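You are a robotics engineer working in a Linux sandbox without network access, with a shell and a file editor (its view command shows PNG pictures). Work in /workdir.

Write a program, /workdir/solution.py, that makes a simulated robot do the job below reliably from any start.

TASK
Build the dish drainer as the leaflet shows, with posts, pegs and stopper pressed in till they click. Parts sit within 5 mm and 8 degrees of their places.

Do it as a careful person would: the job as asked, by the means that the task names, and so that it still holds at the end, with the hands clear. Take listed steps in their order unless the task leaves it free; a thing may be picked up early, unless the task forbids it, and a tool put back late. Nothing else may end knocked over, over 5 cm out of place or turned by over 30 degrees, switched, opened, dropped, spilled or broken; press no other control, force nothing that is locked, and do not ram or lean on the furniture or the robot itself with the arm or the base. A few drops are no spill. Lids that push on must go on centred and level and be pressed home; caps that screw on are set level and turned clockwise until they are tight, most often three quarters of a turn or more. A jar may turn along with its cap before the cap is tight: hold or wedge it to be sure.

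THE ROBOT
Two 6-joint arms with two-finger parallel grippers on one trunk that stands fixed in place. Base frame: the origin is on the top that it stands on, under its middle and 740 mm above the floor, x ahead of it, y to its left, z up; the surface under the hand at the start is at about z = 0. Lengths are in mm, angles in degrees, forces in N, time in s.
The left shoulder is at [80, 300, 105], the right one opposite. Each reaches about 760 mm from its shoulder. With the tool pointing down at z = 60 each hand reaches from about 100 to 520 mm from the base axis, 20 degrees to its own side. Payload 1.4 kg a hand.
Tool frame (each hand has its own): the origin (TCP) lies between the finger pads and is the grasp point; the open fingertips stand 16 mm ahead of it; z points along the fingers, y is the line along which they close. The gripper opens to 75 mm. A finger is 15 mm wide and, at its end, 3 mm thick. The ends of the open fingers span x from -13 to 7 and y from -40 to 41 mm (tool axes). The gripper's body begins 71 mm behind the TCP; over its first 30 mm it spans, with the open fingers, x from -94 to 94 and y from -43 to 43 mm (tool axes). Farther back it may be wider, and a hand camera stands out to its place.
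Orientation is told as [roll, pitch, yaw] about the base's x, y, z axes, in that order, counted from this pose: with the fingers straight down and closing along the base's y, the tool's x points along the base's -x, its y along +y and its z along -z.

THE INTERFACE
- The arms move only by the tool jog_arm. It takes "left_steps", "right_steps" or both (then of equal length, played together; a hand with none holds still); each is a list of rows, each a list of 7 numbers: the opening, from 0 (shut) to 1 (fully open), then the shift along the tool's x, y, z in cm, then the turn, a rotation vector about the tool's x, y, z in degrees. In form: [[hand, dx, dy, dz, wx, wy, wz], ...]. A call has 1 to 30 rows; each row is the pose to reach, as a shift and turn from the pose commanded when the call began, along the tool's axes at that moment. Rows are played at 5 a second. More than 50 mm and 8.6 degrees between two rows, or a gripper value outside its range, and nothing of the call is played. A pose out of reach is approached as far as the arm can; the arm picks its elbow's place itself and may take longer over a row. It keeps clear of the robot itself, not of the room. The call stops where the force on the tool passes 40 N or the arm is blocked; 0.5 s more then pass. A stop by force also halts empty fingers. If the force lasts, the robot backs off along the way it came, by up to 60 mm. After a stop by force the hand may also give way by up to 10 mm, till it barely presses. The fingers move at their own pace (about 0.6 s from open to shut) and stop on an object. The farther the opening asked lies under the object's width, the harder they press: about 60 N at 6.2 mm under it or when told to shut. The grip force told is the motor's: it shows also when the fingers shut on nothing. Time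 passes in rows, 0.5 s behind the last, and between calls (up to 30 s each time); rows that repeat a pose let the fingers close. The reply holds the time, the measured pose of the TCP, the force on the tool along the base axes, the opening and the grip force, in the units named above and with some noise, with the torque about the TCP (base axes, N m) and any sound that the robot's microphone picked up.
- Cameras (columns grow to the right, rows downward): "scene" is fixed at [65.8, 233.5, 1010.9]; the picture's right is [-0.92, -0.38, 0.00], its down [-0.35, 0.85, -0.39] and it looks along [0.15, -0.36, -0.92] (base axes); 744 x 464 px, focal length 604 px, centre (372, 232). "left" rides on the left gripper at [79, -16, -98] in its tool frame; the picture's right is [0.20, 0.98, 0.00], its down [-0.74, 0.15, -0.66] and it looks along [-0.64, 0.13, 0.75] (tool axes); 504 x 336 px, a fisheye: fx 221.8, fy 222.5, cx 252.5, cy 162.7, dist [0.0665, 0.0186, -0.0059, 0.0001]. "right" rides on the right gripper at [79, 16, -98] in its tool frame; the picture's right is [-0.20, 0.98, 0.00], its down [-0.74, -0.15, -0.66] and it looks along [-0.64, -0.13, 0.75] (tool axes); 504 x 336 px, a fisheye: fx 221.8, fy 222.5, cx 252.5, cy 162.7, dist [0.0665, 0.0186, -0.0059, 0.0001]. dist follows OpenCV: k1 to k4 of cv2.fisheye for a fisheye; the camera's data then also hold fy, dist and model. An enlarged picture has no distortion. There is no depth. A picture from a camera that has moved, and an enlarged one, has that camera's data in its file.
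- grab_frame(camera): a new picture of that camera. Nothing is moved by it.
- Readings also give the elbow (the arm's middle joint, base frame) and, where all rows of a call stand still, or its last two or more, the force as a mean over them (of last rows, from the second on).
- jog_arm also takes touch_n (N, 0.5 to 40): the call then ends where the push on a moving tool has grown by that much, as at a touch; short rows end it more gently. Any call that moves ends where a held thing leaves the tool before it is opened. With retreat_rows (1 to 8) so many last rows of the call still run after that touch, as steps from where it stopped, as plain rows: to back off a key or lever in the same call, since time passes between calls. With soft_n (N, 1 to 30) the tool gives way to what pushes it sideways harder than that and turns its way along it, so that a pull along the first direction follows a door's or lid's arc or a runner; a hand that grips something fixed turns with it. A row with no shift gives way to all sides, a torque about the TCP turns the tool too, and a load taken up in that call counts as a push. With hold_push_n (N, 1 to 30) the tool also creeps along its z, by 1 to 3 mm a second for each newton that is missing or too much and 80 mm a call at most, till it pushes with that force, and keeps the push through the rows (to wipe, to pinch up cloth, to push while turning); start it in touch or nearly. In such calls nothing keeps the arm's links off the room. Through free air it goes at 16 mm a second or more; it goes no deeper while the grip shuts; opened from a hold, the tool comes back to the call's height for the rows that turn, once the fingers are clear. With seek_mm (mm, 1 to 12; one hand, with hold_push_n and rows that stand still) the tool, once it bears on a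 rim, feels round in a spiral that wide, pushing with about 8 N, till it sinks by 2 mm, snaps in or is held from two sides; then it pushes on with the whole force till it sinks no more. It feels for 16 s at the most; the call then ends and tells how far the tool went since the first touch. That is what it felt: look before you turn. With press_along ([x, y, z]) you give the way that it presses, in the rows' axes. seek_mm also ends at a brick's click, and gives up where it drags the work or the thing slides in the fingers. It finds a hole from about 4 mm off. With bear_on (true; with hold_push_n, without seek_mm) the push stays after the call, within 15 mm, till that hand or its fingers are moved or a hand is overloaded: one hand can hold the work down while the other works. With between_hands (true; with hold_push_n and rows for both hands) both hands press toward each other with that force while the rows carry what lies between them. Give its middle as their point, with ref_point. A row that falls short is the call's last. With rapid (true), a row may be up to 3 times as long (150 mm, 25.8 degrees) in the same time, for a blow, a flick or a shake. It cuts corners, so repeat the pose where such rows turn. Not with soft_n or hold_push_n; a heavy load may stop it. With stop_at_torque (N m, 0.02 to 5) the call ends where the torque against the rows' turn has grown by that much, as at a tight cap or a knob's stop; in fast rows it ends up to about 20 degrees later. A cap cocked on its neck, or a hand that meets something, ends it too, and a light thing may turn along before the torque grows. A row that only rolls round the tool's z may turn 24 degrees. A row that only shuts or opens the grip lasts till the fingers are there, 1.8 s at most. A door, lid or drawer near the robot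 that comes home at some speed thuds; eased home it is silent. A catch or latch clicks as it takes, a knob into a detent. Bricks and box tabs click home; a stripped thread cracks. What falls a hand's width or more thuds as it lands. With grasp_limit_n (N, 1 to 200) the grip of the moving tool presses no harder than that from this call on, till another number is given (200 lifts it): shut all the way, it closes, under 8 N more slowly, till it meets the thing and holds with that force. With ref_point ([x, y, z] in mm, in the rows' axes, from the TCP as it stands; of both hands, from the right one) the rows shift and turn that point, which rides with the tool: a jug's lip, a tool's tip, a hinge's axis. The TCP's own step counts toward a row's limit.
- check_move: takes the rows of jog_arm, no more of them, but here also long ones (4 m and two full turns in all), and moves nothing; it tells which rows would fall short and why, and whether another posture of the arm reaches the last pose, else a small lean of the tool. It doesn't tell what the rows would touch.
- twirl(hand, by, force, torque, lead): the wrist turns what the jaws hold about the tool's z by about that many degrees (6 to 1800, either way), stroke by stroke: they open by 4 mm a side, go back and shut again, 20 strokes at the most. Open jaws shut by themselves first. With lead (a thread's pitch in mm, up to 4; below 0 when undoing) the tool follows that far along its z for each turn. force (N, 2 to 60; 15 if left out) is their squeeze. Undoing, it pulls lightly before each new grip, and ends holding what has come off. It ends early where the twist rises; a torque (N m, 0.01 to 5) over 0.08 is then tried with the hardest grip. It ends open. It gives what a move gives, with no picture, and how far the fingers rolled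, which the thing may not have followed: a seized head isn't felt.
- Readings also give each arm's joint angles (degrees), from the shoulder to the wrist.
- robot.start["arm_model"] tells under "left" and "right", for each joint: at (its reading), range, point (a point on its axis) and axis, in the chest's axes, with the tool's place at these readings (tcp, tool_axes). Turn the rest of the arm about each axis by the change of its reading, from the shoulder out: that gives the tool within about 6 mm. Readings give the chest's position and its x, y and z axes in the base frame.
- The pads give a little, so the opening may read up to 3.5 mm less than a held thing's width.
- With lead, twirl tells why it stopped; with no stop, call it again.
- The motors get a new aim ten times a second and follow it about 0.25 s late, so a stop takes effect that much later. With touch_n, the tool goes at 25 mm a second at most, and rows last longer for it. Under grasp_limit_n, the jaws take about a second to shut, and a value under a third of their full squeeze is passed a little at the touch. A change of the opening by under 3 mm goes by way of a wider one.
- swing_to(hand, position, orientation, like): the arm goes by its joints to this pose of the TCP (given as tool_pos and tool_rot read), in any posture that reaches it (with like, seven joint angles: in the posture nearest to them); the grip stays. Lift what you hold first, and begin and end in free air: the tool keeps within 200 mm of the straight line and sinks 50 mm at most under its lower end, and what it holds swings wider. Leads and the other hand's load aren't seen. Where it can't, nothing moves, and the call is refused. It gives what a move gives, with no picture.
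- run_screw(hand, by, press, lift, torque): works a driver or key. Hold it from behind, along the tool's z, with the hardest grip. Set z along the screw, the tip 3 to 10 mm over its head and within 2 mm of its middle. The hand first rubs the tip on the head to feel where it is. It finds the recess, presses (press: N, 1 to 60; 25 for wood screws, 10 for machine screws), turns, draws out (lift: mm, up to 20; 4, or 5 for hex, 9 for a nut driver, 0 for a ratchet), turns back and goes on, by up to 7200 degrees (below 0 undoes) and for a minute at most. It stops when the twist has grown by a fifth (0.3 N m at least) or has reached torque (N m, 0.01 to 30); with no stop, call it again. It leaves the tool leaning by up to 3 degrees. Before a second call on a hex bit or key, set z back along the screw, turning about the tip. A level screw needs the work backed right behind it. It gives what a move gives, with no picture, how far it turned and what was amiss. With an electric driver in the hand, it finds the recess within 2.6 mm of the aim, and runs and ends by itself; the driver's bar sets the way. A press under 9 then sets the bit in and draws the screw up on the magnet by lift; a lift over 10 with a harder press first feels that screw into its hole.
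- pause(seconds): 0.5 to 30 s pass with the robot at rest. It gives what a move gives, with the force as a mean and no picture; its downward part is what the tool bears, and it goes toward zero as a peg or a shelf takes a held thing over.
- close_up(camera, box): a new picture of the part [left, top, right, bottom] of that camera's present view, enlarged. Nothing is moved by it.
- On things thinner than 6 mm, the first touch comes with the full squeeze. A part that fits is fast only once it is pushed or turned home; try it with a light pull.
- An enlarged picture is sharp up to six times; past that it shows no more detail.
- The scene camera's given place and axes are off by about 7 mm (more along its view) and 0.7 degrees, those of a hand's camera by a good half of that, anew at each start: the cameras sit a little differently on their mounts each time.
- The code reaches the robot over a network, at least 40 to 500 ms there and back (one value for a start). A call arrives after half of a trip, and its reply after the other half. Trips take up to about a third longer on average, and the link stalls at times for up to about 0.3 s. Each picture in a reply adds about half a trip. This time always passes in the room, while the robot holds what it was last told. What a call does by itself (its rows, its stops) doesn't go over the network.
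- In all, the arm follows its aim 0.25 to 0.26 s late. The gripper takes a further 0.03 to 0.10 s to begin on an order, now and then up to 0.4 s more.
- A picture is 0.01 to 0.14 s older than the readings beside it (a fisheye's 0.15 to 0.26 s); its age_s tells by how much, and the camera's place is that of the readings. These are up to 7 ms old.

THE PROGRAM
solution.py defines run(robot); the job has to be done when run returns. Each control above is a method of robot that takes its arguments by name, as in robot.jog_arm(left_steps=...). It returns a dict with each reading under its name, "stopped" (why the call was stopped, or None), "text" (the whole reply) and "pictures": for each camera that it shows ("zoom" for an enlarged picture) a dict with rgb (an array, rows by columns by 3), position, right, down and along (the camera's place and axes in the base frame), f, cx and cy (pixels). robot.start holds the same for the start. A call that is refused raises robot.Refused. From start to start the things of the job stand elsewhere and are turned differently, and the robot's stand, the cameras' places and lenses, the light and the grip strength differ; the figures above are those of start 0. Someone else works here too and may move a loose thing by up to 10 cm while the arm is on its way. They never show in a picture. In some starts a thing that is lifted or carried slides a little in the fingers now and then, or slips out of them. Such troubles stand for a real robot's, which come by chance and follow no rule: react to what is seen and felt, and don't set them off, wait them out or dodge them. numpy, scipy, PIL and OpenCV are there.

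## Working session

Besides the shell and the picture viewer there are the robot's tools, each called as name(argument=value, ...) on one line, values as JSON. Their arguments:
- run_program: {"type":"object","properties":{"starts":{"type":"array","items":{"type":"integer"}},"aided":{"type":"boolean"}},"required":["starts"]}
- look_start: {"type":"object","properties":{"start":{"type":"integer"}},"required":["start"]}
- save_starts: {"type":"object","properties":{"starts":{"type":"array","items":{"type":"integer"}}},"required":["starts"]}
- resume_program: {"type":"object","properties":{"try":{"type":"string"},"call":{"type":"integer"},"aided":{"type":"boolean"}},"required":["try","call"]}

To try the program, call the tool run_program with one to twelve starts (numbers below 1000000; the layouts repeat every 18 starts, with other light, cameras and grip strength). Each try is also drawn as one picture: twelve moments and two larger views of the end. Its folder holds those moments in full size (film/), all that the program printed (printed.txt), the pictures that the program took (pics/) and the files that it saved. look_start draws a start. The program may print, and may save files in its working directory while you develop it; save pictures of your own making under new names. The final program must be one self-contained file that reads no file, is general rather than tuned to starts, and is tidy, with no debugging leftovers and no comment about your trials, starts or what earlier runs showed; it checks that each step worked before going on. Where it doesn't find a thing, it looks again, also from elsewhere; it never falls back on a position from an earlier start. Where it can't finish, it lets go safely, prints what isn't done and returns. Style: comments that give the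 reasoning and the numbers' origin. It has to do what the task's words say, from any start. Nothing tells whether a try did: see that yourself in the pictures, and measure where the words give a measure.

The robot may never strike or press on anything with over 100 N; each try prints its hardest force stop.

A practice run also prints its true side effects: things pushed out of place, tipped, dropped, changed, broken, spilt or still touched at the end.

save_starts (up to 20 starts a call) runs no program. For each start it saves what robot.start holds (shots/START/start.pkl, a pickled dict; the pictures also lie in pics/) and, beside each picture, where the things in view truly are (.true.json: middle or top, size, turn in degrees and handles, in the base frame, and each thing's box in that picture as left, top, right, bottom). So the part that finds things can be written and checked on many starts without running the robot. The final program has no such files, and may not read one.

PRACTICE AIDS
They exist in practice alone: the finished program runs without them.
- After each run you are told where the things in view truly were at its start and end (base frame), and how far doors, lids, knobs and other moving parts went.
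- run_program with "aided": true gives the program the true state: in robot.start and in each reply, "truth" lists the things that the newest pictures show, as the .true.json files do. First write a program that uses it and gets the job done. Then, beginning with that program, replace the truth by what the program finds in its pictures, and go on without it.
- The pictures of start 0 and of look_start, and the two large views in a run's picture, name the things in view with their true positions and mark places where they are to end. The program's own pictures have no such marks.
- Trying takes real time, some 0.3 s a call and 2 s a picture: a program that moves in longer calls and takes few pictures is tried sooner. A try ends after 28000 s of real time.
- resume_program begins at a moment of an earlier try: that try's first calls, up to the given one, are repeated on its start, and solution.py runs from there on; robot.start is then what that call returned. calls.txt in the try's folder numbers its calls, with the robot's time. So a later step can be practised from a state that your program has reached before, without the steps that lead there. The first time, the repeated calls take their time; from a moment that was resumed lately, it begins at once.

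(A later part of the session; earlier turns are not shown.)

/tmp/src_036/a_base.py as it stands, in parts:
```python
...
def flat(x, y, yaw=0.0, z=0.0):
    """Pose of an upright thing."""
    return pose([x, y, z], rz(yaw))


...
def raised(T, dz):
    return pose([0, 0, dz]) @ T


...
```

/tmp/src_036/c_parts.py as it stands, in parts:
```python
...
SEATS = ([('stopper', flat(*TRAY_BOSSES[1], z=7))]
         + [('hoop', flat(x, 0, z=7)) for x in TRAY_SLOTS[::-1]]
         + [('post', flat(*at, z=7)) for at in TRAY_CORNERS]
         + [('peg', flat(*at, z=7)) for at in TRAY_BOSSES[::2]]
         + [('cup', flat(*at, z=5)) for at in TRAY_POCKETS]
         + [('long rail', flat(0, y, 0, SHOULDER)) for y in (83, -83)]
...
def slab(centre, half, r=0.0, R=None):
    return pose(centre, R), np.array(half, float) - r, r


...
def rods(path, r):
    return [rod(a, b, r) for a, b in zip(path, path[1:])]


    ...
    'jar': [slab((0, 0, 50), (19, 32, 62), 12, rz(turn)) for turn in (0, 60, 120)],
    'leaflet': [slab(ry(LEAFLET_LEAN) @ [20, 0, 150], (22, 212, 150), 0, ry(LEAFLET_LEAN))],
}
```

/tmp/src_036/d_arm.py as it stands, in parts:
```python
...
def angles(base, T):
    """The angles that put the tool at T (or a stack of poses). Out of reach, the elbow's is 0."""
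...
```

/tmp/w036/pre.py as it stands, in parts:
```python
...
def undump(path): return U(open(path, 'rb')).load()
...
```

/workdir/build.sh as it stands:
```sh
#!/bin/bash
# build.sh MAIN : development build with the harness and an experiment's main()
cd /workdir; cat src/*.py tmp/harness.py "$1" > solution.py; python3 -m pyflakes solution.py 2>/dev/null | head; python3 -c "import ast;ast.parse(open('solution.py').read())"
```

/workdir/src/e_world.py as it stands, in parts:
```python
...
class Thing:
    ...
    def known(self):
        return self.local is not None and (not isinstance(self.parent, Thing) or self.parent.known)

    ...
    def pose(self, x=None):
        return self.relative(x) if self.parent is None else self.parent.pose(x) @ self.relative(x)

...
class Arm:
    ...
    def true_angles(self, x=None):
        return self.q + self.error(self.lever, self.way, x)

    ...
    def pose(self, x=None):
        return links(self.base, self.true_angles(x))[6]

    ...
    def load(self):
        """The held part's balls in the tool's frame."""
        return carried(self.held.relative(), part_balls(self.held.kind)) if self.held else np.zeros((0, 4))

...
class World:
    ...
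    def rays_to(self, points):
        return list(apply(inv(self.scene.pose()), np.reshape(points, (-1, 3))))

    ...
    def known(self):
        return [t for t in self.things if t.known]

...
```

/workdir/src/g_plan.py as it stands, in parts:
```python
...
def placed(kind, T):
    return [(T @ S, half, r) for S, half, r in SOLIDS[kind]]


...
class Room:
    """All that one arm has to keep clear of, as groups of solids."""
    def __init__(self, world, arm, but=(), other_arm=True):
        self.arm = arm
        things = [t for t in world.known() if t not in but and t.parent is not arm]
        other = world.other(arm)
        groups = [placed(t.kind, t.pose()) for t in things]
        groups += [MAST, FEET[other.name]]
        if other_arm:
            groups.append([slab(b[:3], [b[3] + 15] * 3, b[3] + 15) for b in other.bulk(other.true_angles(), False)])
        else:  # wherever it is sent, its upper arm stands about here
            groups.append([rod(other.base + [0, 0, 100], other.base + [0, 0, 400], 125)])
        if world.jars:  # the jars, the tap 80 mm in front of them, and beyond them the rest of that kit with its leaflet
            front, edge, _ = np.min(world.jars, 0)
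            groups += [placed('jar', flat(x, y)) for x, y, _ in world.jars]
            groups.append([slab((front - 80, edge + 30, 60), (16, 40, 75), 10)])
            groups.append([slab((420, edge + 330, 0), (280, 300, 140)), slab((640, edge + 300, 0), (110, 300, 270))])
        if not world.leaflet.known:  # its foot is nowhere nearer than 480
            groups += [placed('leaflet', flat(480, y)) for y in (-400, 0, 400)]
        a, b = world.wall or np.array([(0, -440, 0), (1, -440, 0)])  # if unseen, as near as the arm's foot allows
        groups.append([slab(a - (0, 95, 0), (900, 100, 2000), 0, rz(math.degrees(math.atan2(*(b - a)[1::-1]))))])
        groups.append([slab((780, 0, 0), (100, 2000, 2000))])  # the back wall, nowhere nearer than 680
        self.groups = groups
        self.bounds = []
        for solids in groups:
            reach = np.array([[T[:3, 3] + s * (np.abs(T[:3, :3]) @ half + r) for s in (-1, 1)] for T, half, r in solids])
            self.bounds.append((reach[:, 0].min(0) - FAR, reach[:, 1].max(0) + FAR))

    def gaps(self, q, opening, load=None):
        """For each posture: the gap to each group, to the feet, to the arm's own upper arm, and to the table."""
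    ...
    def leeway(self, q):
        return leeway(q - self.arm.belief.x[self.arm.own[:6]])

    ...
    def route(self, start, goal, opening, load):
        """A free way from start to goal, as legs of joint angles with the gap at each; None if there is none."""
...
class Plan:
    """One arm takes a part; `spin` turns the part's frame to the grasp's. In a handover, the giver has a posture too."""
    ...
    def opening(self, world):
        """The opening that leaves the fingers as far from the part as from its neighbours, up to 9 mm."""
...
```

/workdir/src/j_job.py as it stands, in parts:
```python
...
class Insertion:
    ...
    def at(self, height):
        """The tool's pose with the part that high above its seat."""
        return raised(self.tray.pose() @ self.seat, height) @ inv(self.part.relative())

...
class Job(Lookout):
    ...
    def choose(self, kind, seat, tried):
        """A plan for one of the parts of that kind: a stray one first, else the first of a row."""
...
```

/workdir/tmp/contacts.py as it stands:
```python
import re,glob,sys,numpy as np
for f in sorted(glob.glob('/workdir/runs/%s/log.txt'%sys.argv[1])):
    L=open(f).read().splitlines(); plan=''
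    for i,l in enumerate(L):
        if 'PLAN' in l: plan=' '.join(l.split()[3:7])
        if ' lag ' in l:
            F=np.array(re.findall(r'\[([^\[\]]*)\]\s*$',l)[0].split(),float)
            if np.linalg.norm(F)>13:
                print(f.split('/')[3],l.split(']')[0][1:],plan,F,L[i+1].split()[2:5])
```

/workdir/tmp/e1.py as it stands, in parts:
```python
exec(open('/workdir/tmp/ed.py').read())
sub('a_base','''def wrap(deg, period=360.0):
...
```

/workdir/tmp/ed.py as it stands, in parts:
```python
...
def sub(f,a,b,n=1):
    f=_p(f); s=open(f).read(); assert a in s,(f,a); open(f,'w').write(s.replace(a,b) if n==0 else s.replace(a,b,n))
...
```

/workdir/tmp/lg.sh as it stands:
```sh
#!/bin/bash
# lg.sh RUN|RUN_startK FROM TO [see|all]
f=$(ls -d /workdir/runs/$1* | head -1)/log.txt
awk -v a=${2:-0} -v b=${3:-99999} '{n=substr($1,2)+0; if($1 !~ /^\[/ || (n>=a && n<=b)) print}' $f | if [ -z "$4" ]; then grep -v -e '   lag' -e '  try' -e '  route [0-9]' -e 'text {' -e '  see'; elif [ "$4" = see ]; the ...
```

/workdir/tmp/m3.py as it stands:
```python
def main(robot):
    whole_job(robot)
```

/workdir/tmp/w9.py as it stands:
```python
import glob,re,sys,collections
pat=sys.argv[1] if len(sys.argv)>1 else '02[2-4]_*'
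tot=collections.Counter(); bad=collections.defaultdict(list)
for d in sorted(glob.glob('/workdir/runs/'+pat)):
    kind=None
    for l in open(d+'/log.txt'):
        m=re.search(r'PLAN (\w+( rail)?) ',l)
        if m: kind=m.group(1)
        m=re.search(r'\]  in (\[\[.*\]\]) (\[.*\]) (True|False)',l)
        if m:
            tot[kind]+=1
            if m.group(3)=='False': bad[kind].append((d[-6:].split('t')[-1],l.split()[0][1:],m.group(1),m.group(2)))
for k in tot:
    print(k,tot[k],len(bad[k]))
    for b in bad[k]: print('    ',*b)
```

View /workdir/tmp/a.png

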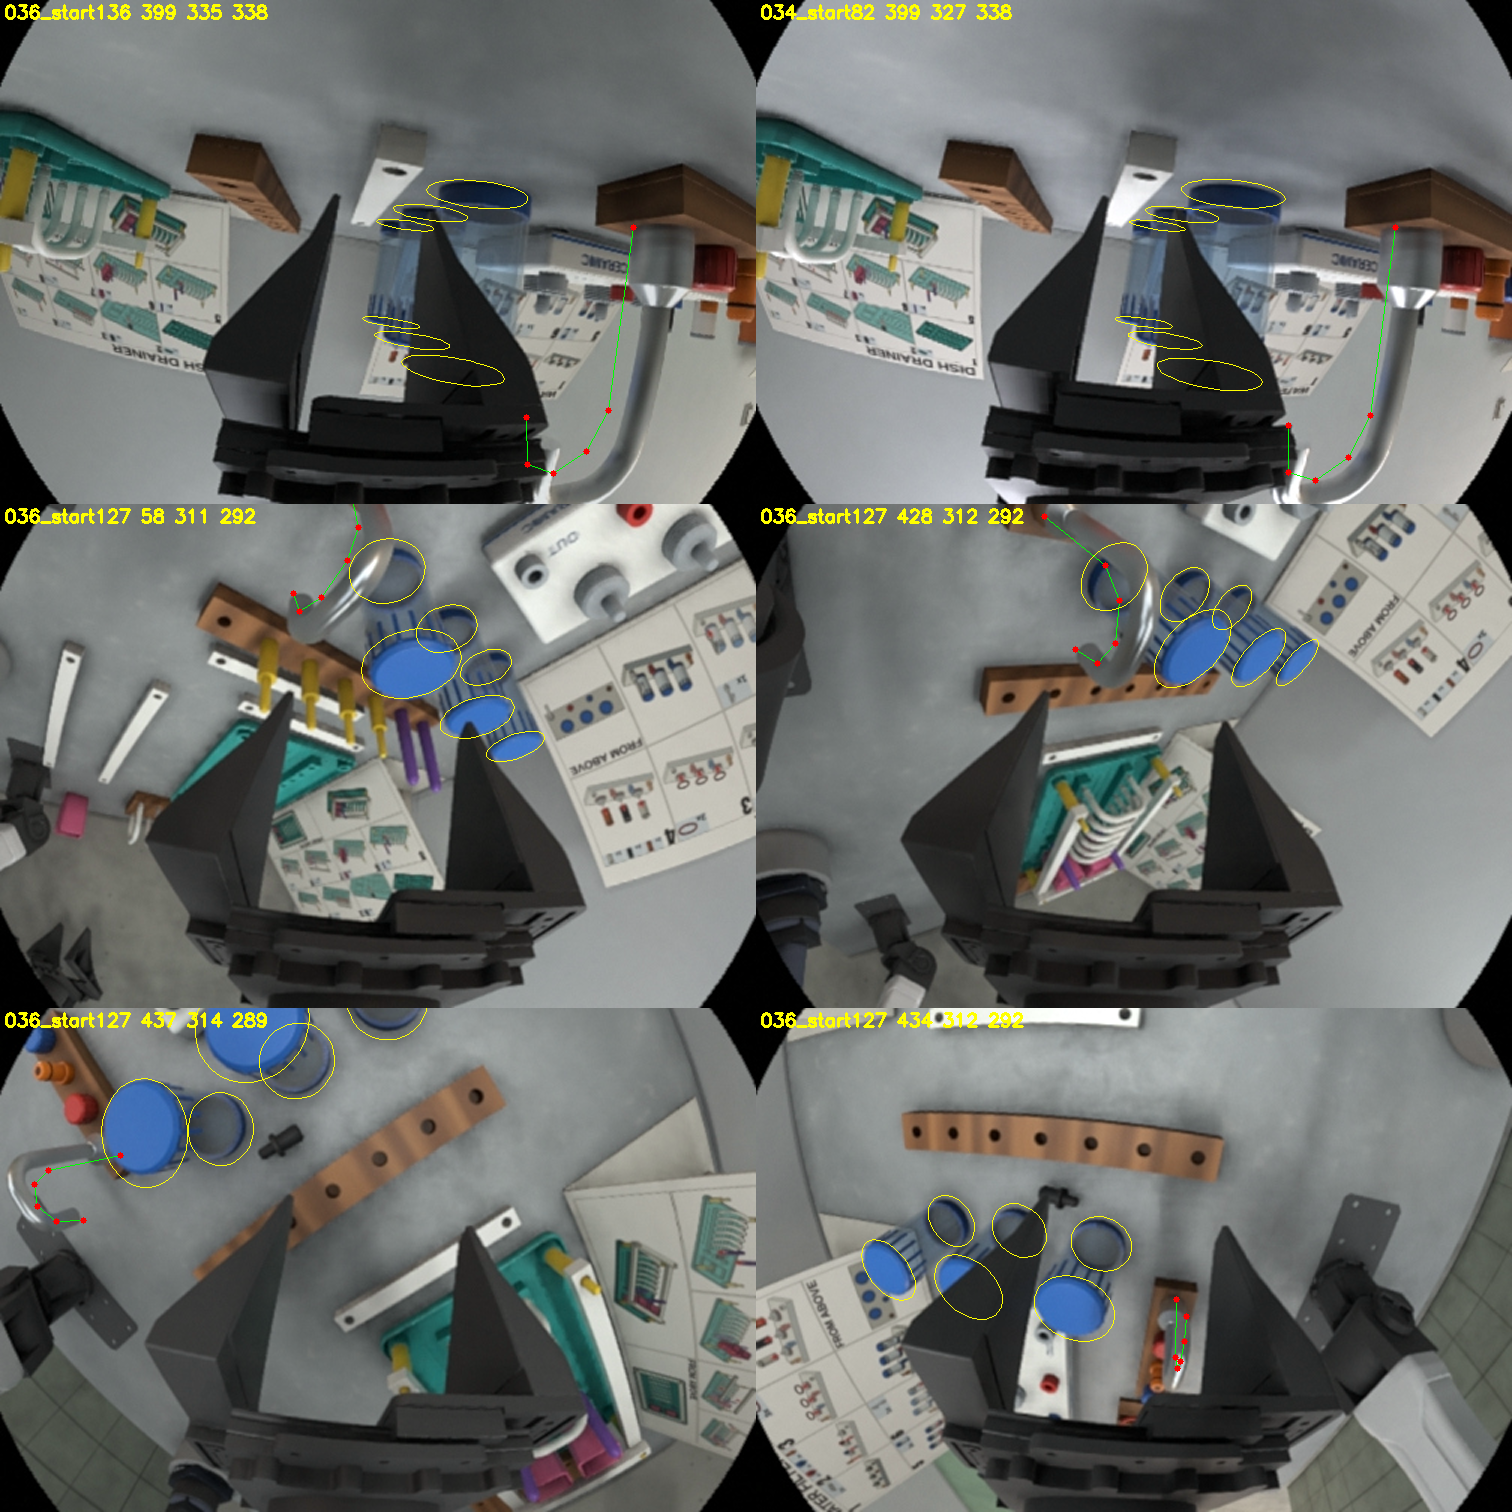

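```bash
cd /workdir && export OMP_NUM_THREADS=1 OPENBLAS_NUM_THREADS=1 && cat > /tmp/e3.py <<'E'
exec(open('/workdir/tmp/ed.py').read())
sub('g_plan','''        if world.jars:  # the jars, the tap 80 mm in front of them, and beyond them the rest of that kit with its leaflet
            front, edge, _ = np.min(world.jars, 0)
            groups += [placed('jar', flat(x, y)) for x, y, _ in world.jars]
            groups.append([slab((front - 80, edge + 30, 60), (16, 40, 75), 10)])
''','''        if world.jars:  # the jars, a tap's spout in front of them, and beyond them the rest of that kit with its leaflet
            front, edge, _ = np.min(world.jars, 0)
            groups += [placed('jar', flat(x, y)) for x, y, _ in world.jars] + [placed('spout', flat(front - 82, edge))]
''')
sub('c_parts','''    'leaflet': [slab(ry''','''    'spout': rods([(0, 3, 106), (0, 6, 122), (0, 30, 134)], 6),
    'leaflet': [slab(ry''')
E
python3 /tmp/e3.py; grep -n 'def rod' -A4 src/c_parts.py | head; cat > tmp/z7.py <<'E'
import sys
exec(open(sys.argv[1]).read())
log=lambda *a:None
for run,no in (('036_start136',395),('034_start82',395),('034_start64',447)):
    f=max(f for f in glob.glob('/workdir/runs/%s/st/job*'%run) if int(f[-8:-4])<=no)
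    job=undump(f); w=job.world; tried=[]
    for k in range(4):
        pl=job.choose('short rail',SEATS[18][1],tried); room=Room(w,pl.arm,[pl.part],False)
        tried+=[tried[-1]]*20
        g=room.gaps(angles(pl.arm.base,np.array([pl.at(),pl.at(pl.back/2),pl.at(pl.back),raised(pl.at(),22)])),pl.opening(w))
        print(f[-8:],pl.arm.name,round(pl.cost,1),np.round(pl.at()[:3,3]),np.round(pl.at()[:3,2],2),round(pl.opening(w)),[(i,round(v,1)) for i,v in enumerate(g.min(0)) if v<14],g[:,28].round(1))
E
python3 tmp/z7.py tmp/pre.py | sed 's/np.float64//g'
```

```text
148:def rod(a, b, r):
149-    a, b = np.array(a, float), np.array(b, float)
150-    z = unit(b - a)
151-    x = unit(np.cross(z, [0.3, 0.9, 0.1]))
152-    return slab((a + b) / 2, [r, r, r + np.linalg.norm(b - a) / 2], r, np.stack([x, np.cross(z, x), z], 1))
--
155:def rods(path, r):
156-    return [rod(a, b, r) for a, b in zip(path, path[1:])]
157-
158-
0395.pkl left 8.5 [295. 280.  19.] [ 0.7   0.03 -0.71] 26 [(28, (1.6)), (35, (2.4))] [1.7 1.6 6.2 3.1]
0395.pkl left 9.9 [295. 280.  20.] [ 0.57  0.02 -0.82] 26 [(27, (3.7)), (28, (1.0)), (34, (10.3)), (35, (5.6))] [1.  1.2 7.4 1. ]
0395.pkl left 10.6 [309. 280.  19.] [ 0.7   0.03 -0.71] 26 [(27, (2.3)), (28, (-0.7)), (35, (2.3))] [ 5.8  2.5  4.3 -0.7]
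0395.pkl left 40.0 [295. 280.  19.] [ 0.7   0.03 -0.71] 26 [(28, (1.6)), (35, (2.4))] [1.7 1.6 6.2 3.1]
0395.pkl left 7.3 [296. 280.  19.] [ 0.7   0.03 -0.71] 26 [(25, (7.4)), (28, (0.7)), (35, (2.1))] [6.6 3.5 4.8 0.7]
0395.pkl left 11.2 [282. 279.  19.] [ 0.7   0.03 -0.71] 26 [(28, (0.7)), (32, (7.8)), (33, (10.0)), (34, (6.9)), (35, (2.2))] [0.7 3.1 9.4 5.3]
0395.pkl left 38.8 [296. 280.  19.] [ 0.7   0.03 -0.71] 26 [(25, (7.4)), (28, (0.7)), (35, (2.1))] [6.6 3.5 4.8 0.7]
0395.pkl left 42.7 [282. 279.  19.] [ 0.7   0.03 -0.71] 26 [(28, (0.7)), (32, (7.8)), (33, (10.0)), (34, (6.9)), (35, (2.2))] [0.7 3.1 9.4 5.3]
0447.pkl left 7.6 [295. 278.  19.] [ 0.7   0.03 -0.71] 26 [(25, (8.6)), (28, (0.7)), (35, (2.6))] [5.4 2.7 4.7 0.7]
0447.pkl left 39.1 [295. 278.  19.] [ 0.7   0.03 -0.71] 26 [(25, (8.6)), (28, (0.7)), (35, (2.6))] [5.4 2.7 4.7 0.7]
0447.pkl left 70.6 [295. 278.  19.] [ 0.7   0.03 -0.71] 26 [(25, (8.6)), (28, (0.7)), (35, (2.6))] [5.4 2.7 4.7 0.7]
0447.pkl left 102.1 [295. 278.  19.] [ 0.7   0.03 -0.71] 26 [(25, (8.6)), (28, (0.7)), (35, (2.6))] [5.4 2.7 4.7 0.7]
```

```bash
cd /workdir && export OMP_NUM_THREADS=1 OPENBLAS_NUM_THREADS=1 && cat > tmp/z10.py <<'E'
import sys
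exec(open('/workdir/tmp/pre.py').read())
log=lambda *a:None
for run,no in (('036_start136',395),('034_start64',447)):
  for dx,dy in ((0,-3),(0,-6),(0,-9),(-8,-4),(8,-4)):
    f=max(f for f in glob.glob('/workdir/runs/%s/st/job*'%run) if int(f[-8:-4])<=no)
    job=undump(f); w=job.world; tried=[]; w.jar_rays=w.rays_to(np.array(w.jars)+[dx,dy,0])
    try:
        pl=job.choose('short rail',SEATS[18][1],tried); room=Room(w,pl.arm,[pl.part],False)
        g=room.gaps(angles(pl.arm.base,np.array([pl.at(),pl.at(pl.back/2),pl.at(pl.back),raised(pl.at(),22)])),pl.opening(w))
        r=room.route(pl.arm.true_angles(),angles(pl.arm.base,pl.at(pl.back)),26,np.zeros((0,4)))
        print(f[-8:],dx,dy,pl.arm.name,round(pl.cost,1),np.round(pl.at()[:3,3]),np.round(pl.at()[:3,2],2),round(pl.opening(w)),[(i,round(v,1)) for i,v in enumerate(g.min(0)) if v<14],g[:,28].round(1),r is not None,flush=True)
    except Trouble as e: print(dx,dy,e)
E
(python3 tmp/z10.py | sed 's/np.float64//g' > /tmp/z10.txt &); timeout 500 python3 tmp/t6.py > /tmp/p_b0.txt 2>&1; cat /tmp/z10.txt;  diff <(sed 's/ [0-9]* [0-9.]*$//' /tmp/p_a0.txt) <(sed 's/ [0-9]* [0-9.]*$//' /tmp/p_b0.txt)
```

```text
0395.pkl 0 -3 left 12.0 [295. 280.  19.] [ 0.7   0.03 -0.71] 26 [(27, (12.7)), (28, (-1.4)), (35, (2.4))] [-0.9 -1.4  3.6  0.6] True
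0395.pkl 0 -6 left 16.6 [295. 280.  19.] [ 0.7   0.03 -0.71] 26 [(27, (11.1)), (28, (-4.3)), (35, (2.4))] [-3.4 -4.3  1.  -1.9] True
0395.pkl 0 -9 left 25.1 [281. 279.  20.] [ 0.57  0.02 -0.82] 26 [(27, (11.2)), (28, (-5.4)), (32, (12.2)), (34, (-1.2)), (35, (5.7))] [-3.9 -5.4  1.6 -1.7] True
0395.pkl -8 -4 left 12.3 [295. 280.  19.] [ 0.7   0.03 -0.71] 26 [(27, (5.6)), (28, (-3.5)), (35, (2.4))] [ 3.2 -0.7  0.9 -3.5] True
0395.pkl 8 -4 left 10.1 [295. 280.  20.] [ 0.57  0.02 -0.82] 26 [(27, (8.3)), (28, (-1.3)), (34, (10.3)), (35, (5.6))] [-1.1  0.8  4.6 -1.3] True
0447.pkl 0 -3 left 10.9 [295. 278.  19.] [ 0.7   0.03 -0.71] 26 [(25, (7.0)), (28, (-2.2)), (35, (2.6))] [ 3.1 -0.1  2.  -2.2] True
0447.pkl 0 -6 left 19.3 [280. 277.  20.] [ 0.57  0.03 -0.82] 26 [(25, (7.1)), (28, (-2.7)), (32, (13.2)), (34, (-0.3)), (35, (5.7))] [-2.4 -0.1  3.7 -2.7] True
0447.pkl 0 -9 left 21.3 [295. 278.  19.] [ 0.7   0.03 -0.71] 26 [(25, (3.7)), (28, (-7.8)), (35, (2.6))] [-0.9 -5.6 -3.3 -7.8] True
0447.pkl -8 -4 left 14.4 [280. 277.  19.] [ 0.7   0.03 -0.71] 26 [(25, (12.0)), (28, (-1.7)), (32, (7.5)), (33, (8.5)), (34, (6.7)), (35, (2.7))] [-0.9 -1.7  3.2  0.1] True
0447.pkl 8 -4 left 13.4 [295. 278.  19.] [ 0.7   0.03 -0.71] 26 [(25, (13.1)), (28, (-2.3)), (35, (2.6))] [-2.3 -2.3  3.2  0.4] True
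11c11
< 10 stR10/0 hoR18/1 hoR10/3 hoR18/4 hoR18/4 hoR18/4 hoR18/4 poR35/2 poL35/2 poL20/0 poL20/0 peL35/3 peL28/1 cuR12/2 cuR12/2 loR35/4 loR12/1 shR35/5 shL45/7
---
> 10 stR10/0 hoR18/1 hoR10/3 hoR18/4 hoR18/4 hoR18/4 hoR18/4 poR35/2 poL35/2 poL20/0 poL20/0 peL35/3 peL28/1 cuR12/2 cuR12/2 loR35/4 loR12/1 shR35/5 shL45/8
16c16
< 15 stR10/0 hoR30/1 hoR20/2 hoR20/2 hoR20/2 hoR30/3 hoR30/3 poR20/0(far) poR20/0(far) poR20/0 poR20/0 peR20/1(far) peR28/1 cuR12/2(far) cuR12/2(far) loR30/7(NOVIEW) loR0/2 shR24/3(NOVIEW) shR12/2
---
> 15 stR20/1 hoR30/1 hoR20/2 hoR20/2 hoR20/2 hoR30/3 hoR30/3 poR20/0(far) poR20/0(far) poR20/0 poR20/0 peR20/1(far) peR28/1 cuR12/2(far) cuR12/2(far) loR30/7(NOVIEW) loR0/2 shR24/3(NOVIEW) shR12/2
```

```bash
cd /workdir && export OMP_NUM_THREADS=1 OPENBLAS_NUM_THREADS=1
python3 tmp/w9.py '036_*' 2>&1 | tail -30; python3 tmp/contacts.py '036_*' 2>&1 | tail -30; grep -H TROUBLE runs/036_*/log.txt | grep -v start127 | cut -c1-200
```

```text
stopper 11 0
hoop 74 2
     140 114 [[1.9, -0.8, 16.0], [2.0, -0.8, 15.6]] [-3.9 -5.9 -0.6]
     95 87 [[0.8, 1.2, 16.1], [0.6, 1.2, 15.6]] [-4.  -1.4  1.9]
post 49 1
     99 218 [[0.1, 0.7, 13.9]] [-1.3  1.8  5.5]
peg 24 0
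cup 28 4
     140 336 [[0.5, -2.6, 11.2], [0.3, -2.5, 11.9]] [3.5 0.7 8.5]
     140 354 [[3.4, -2.0, 11.8], [3.0, -1.6, 12.2]] [-1.8 -1.   4.3]
     98 310 [[-1.7, -0.1, 9.1], [-2.2, 0.4, 9.8]] [2. 0. 7.]
     98 344 [[-0.6, -0.1, 10.6], [-1.1, 0.3, 10.7]] [-0.8 -0.1  8.8]
long rail 25 1
     98 379 [[-1.5, -2.1, 15.7], [-1.2, 0.4, 27.9]] [1.7 0.8 1.3]
short rail 25 1
     126 365 [[-0.8, -0.1, 15.3], [-0.8, -0.2, 15.3]] [-0.7 -0.9 -0.4]
runs/036_start140/log.txt:[182 529] TROUBLE something holds the right arm back
runs/036_start95/log.txt:[23 99] TROUBLE out of reach
```

```bash
cd /workdir && tmp/lg.sh 036_start140 172 196 all | grep -v see | cut -c1-200;  tmp/lg.sh 036_start95 14 40 | cut -c1-200
```

```text
[173 509]  aside [[0.3, 0.2, 28.5], [-0.2, 0.2, 28.3]] 0.42 True
[174 512]    lag [ 0.06 -0.02  0.05 -0.08  0.07  0.18] [ 1. -1.  1. -1.  1.  1.] band [0.03 0.2  0.31 0.28 0.1  0.51] bias [ 0.03  0.09 -0.25 -0.13  0.03  0.15] [4.1 2.9 1.4]
[174 512]  aim  [[0.4, 0.1, 18.0], [0.6, 0.1, 18.1]]
[175 515]  tips [[1.5, 1.1, 18.0], [1.6, 1.1, 18.0]] 0.5
[176 518]    lag [ 0.12  0.17 -0.32  0.11  0.14  0.04] [ 1. -1.  1. -1.  1.  1.] band [0.03 0.2  0.31 0.28 0.1  0.51] bias [ 0.03  0.09 -0.25 -0.13  0.03  0.15] [2.3 1.3 0.4]
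[176 518]  aim  [[0.6, -0.2, 17.9], [0.6, -0.2, 18.1]]
[177 520]  tips [[0.9, 0.1, 18.2], [0.8, 0.1, 18.3]] 0.51
[178 522]   text {'touch_n': 12} | 
[178 522]  sunk [[-0.1, -0.4, 10.1], [-0.3, -0.4, 10.4]] [-1.1 -1.6 -2.3]
[179 525]   text {'hold_push_n': 5, 'press_along': [0.17841788885578075, -0.2932618063893438, 0.9392361629800597]} | 
[179 525]  pushed [[0.5, -0.9, 0.8], [0.3, -0.9, 1.0]] [3.3 2.9 6.7] True
[179 525]  in [[0.5, -0.9, 0.8], [0.3, -0.9, 1.0]] [3.3 2.9 6.7] True
[182 529]    lag [-0.24 -0.69  2.61 -1.1  -0.1  -0.12] [-1. -1. -1.  1. -1. -1.] band [0.05 0.17 0.25 0.26 0.12 0.51] bias [ 0.07  0.15 -0.36 -0.09  0.08  0.16] [-5.6 -4.2 -2.3]
[182 529] TROUBLE something holds the right arm back
[182 529] MARK trouble
[187 533] MARK done 6 hoop
[188 536] PLAN post right 2.9 [ 0.  0. 44.] [ 0.67  0.   -0.74] [242.02 242.37   7.42] [ 0. -0.  1.] 13 
[189 537]  near 1.8 19.4
[189 537]   route 1 0 40.0 [40. 40.] [194.69 264.55] 265 False
[190 540]   route 2 0.0 19.3 [40.  19.4] [195.18  87.03] 195 False
[191 543]    lag [-0.3  -0.03 -0.14  0.02 -0.28 -0.25] [ 1.  1.  1. -1. -1. -1.] band [0.05 0.17 0.25 0.26 0.12 0.51] bias [ 0.07  0.15 -0.36 -0.09  0.08  0.16] [-0.4  1.9  2. ]
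[192 545]  pre [-0.49 -3.57 -4.01 -0.07 -0.6   0.33]
[193 548]    lag [ 0.06  0.13  0.5  -0.55  0.18 -0.23] [ 1.  1. -1. -1.  1.  1.] band [0.03 0.16 0.22 0.25 0.18 0.56] bias [-0.04  0.14 -0.41 -0.09 -0.01  0.08] [-1.8 -6.1 -1.2]
[193 548]  at [ 2.43 -0.09  2.62  0.11  0.11 -0.29] [-1.8 -6.1 -1.2]
[194 550]    lag [ 0.02  0.22 -0.12  0.16  0.18 -0.05] [ 1.  1. -1. -1.  1.  1.] band [0.03 0.16 0.22 0.25 0.18 0.56] bias [-0.04  0.14 -0.41 -0.09 -0.01  0.08] [-2.8 -4.9  0.4]
[194 550]  at [ 1.14 -0.28  1.03  0.1   0.25 -0.04] [-2.8 -4.9  0.4]
[195 552]  shut 15.0 [ 1.45 -0.38  0.98  0.17  0.24  0.  ] [-0.8 -4.   0. ]
[196 554]  put cost [0.]
[196 554]  near 1.7 14.0
[196 555]   route 3 0 12.9 [12.86 14.  ] [80.1  79.77] 166 True
[15 82] PLAN stopper right 0.5 [ 0.  0. 38.] [ 0.34  0.   -0.94] [ 50.46 -65.25   0.01] [-0. -0.  1.] 16 
[16 84]  near 5.6 19.2
[21 97]   WIDER stopper 0.65 28
[21 97]  pre [-0.35  1.59 -5.45  0.31 -0.29  0.26]
[22 98]   STOP right hand out of reach, approached as far as the arm can: row 7 (row 7: the arm would meet the robot's body; short by 5.0 mm and 0.0 degrees)
[23 99]   swing refused
[23 99] TROUBLE out of reach
[23 99] MARK trouble
[25 100]   swing refused
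[28 106] PLAN stopper right 1.0 [ 0.  0. 38.] [ 0.47  0.   -0.88] [ 43.41 -64.93   3.35] [0. 0. 1.] 18 
[29 108]  near 1.8 19.5
[31 113]  pre [ 1.25 -1.7  -2.9  -0.36 -0.39 -0.65]
[32 115]  at [ 0.05 -0.81 -0.06 -0.41 -0.1   0.  ] [1.4 0.2 1.8]
[33 116]  shut 14.1 [-0.14 -0.8  -0.41 -0.41 -0.2   0.  ] [ 0.8 -2.1  3.6]
[34 118]  put cost [0.]
[34 118]  near 1.8 14.0
[38 134]  tips [[-1.3, -2.2, 31.0]] 0.8
[39 136]  aim  [[-3.6, 0.6, 16.2]]
[40 139]  tips [[-3.4, -0.8, 16.6]] 0.79
```

```bash
cd /workdir && export OMP_NUM_THREADS=1 OPENBLAS_NUM_THREADS=1 && cat > tmp/z11.py <<'E'
exec(open('/workdir/tmp/pre.py').read())
log=lambda *a:None
job=undump('/workdir/runs/036_start140/st/job0182.pkl'); w=job.world
for arm in w.arms.values(): print(arm.name,np.degrees(arm.q).round(1),arm.pose()[:3,3].round(),arm.pose()[:3,2].round(2))
arm=w.arms['right']; room=Room(w,arm); g=room.gaps(arm.true_angles()[None],arm.opening)[0]
names=[t.kind for t in w.known()]
print([(i,names[i] if i<len(names) else i-len(names),round(v,1)) for i,v in enumerate(g) if v<39], room.leeway(arm.true_angles()))
rec=pickle.load(open('/workdir/runs/036_start140/rec.pkl','rb'))
for r in rec:
    if 178<=r[0]<=186: print(r[0],r[1],{k:(v if 'steps' not in k else (len(v),np.round(v[-1],2).tolist())) for k,v in r[2].items()},[r[3].get(k) for k in('t','right_joint angles','right_ft_force','right_tool_pos','stopped')])
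E
python3 tmp/z11.py | sed 's/np.float64//g'
```

```text
left [-11.    5.6  68.8  90.9  26.2  71.9] [374. 203. 195.] [ 0.09 -0.47 -0.88]
right [42.2 45.5 27.9 85.6 -5.5 43.4] [395.  65. 122.] [ 0.18  0.25 -0.95]
[(14, 'hoop', (36.8)), (15, 'hoop', (20.7)), (16, 'hoop', (18.9)), (25, 2, (29.0))] 16.081979291338218
178 jog_arm {'right_steps': (10, [0.0, 0.13, -0.21, 0.68, 0.0, 0.0, 0.0]), 'touch_n': 12} [401.1, [42.4, 47.5, 0.0, 45.0, 67.7, 84.5, 43.6], [-1.1, -1.6, -2.3], [406.8, 79.4, 99.2], None]
179 jog_arm {'right_steps': (9, [0.0, 0.0, 0.0, 0.0, 0.0, 0.0, 0.0]), 'hold_push_n': 5, 'press_along': [0.17841788885578075, -0.2932618063893438, 0.9392361629800597]} [403.6, [42.4, 46.3, 0.0, 49.2, 64.6, 84.5, 43.6], [3.3, 2.9, 6.7], [406.4, 78.9, 90.0], None]
180 jog_arm {'right_steps': (2, [0.25, 0.0, 0.0, 0.0, 0.0, 0.0, 0.0])} [404.9, [42.4, 46.3, 0.0, 49.5, 64.0, 84.5, 43.7], [1.3, 1.4, 1.6], [407.6, 79.7, 89.1], None]
181 swing_to {'hand': 'right', 'position': [407.6, 79.7, 89.1], 'orientation': [18.000000000000004, -10.79999999999999, -1.9999999999999996], 'like': [42.4, 46.3, 0.0, 49.5, 64.0, 84.5, 43.7]} [405.9, [42.4, 46.3, 0.0, 49.5, 64.0, 84.5, 43.6], [-1.4, 0.2, 0.3], [407.6, 79.6, 89.3], None]
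182 jog_arm {'right_steps': (8, [0.25, -0.21, 0.26, -3.87, -0.32, -0.29, -0.42])} [408.2, [42.2, 45.5, 0.0, 41.6, 72.0, 84.4, 43.4], [-5.6, -4.2, -2.3], [402.7, 73.3, 129.9], None]
183 swing_to {'hand': 'left', 'position': [383.6, 200.3, 198.7], 'orientation': [7.100000000000004, -29.000000000000004, -88.2], 'like': [11.0, 5.5, 0.0, 82.6, 77.2, 63.9, -71.9]} [409.3, [42.2, 45.6, 0.0, 41.6, 72.0, 84.4, 43.4], [-5.5, -4.0, -2.2], [402.7, 73.3, 130.0], None]
184 swing_to {'hand': 'right', 'position': [402.7, 73.3, 130.0], 'orientation': [18.500000000000007, -11.400000000000004, -2.0000000000000013], 'like': [42.2, 45.5, 0.0, 41.6, 72.0, 84.4, 43.4]} [410.3, [42.2, 45.5, 0.0, 41.8, 72.0, 84.5, 43.4], [-2.5, -3.8, -2.0], [402.5, 72.9, 129.2], None]
185 jog_arm {'right_steps': (4, [0.25, -0.07, 0.12, -3.39, 0.05, 0.07, -0.31])} [411.8, [42.0, 45.9, 0.0, 33.1, 79.2, 84.4, 43.2], [-5.2, -3.6, -2.5], [398.0, 66.9, 163.1], None]
186 jog_arm {'right_steps': (3, [0.25, -0.56, 1.17, -3.7, -3.86, -4.13, -0.6])} [413.2, [42.1, 41.8, 0.0, 32.5, 79.9, 84.6, 43.3], [-0.8, 0.5, -1.9], [392.7, 62.6, 199.1], None]
```

```bash
cd /workdir && ./build.sh tmp/m3.py && python3 -c "import ast;ast.parse(open('solution.py').read())" && cp -r src /tmp/src_037
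```

```text
(no output)
```

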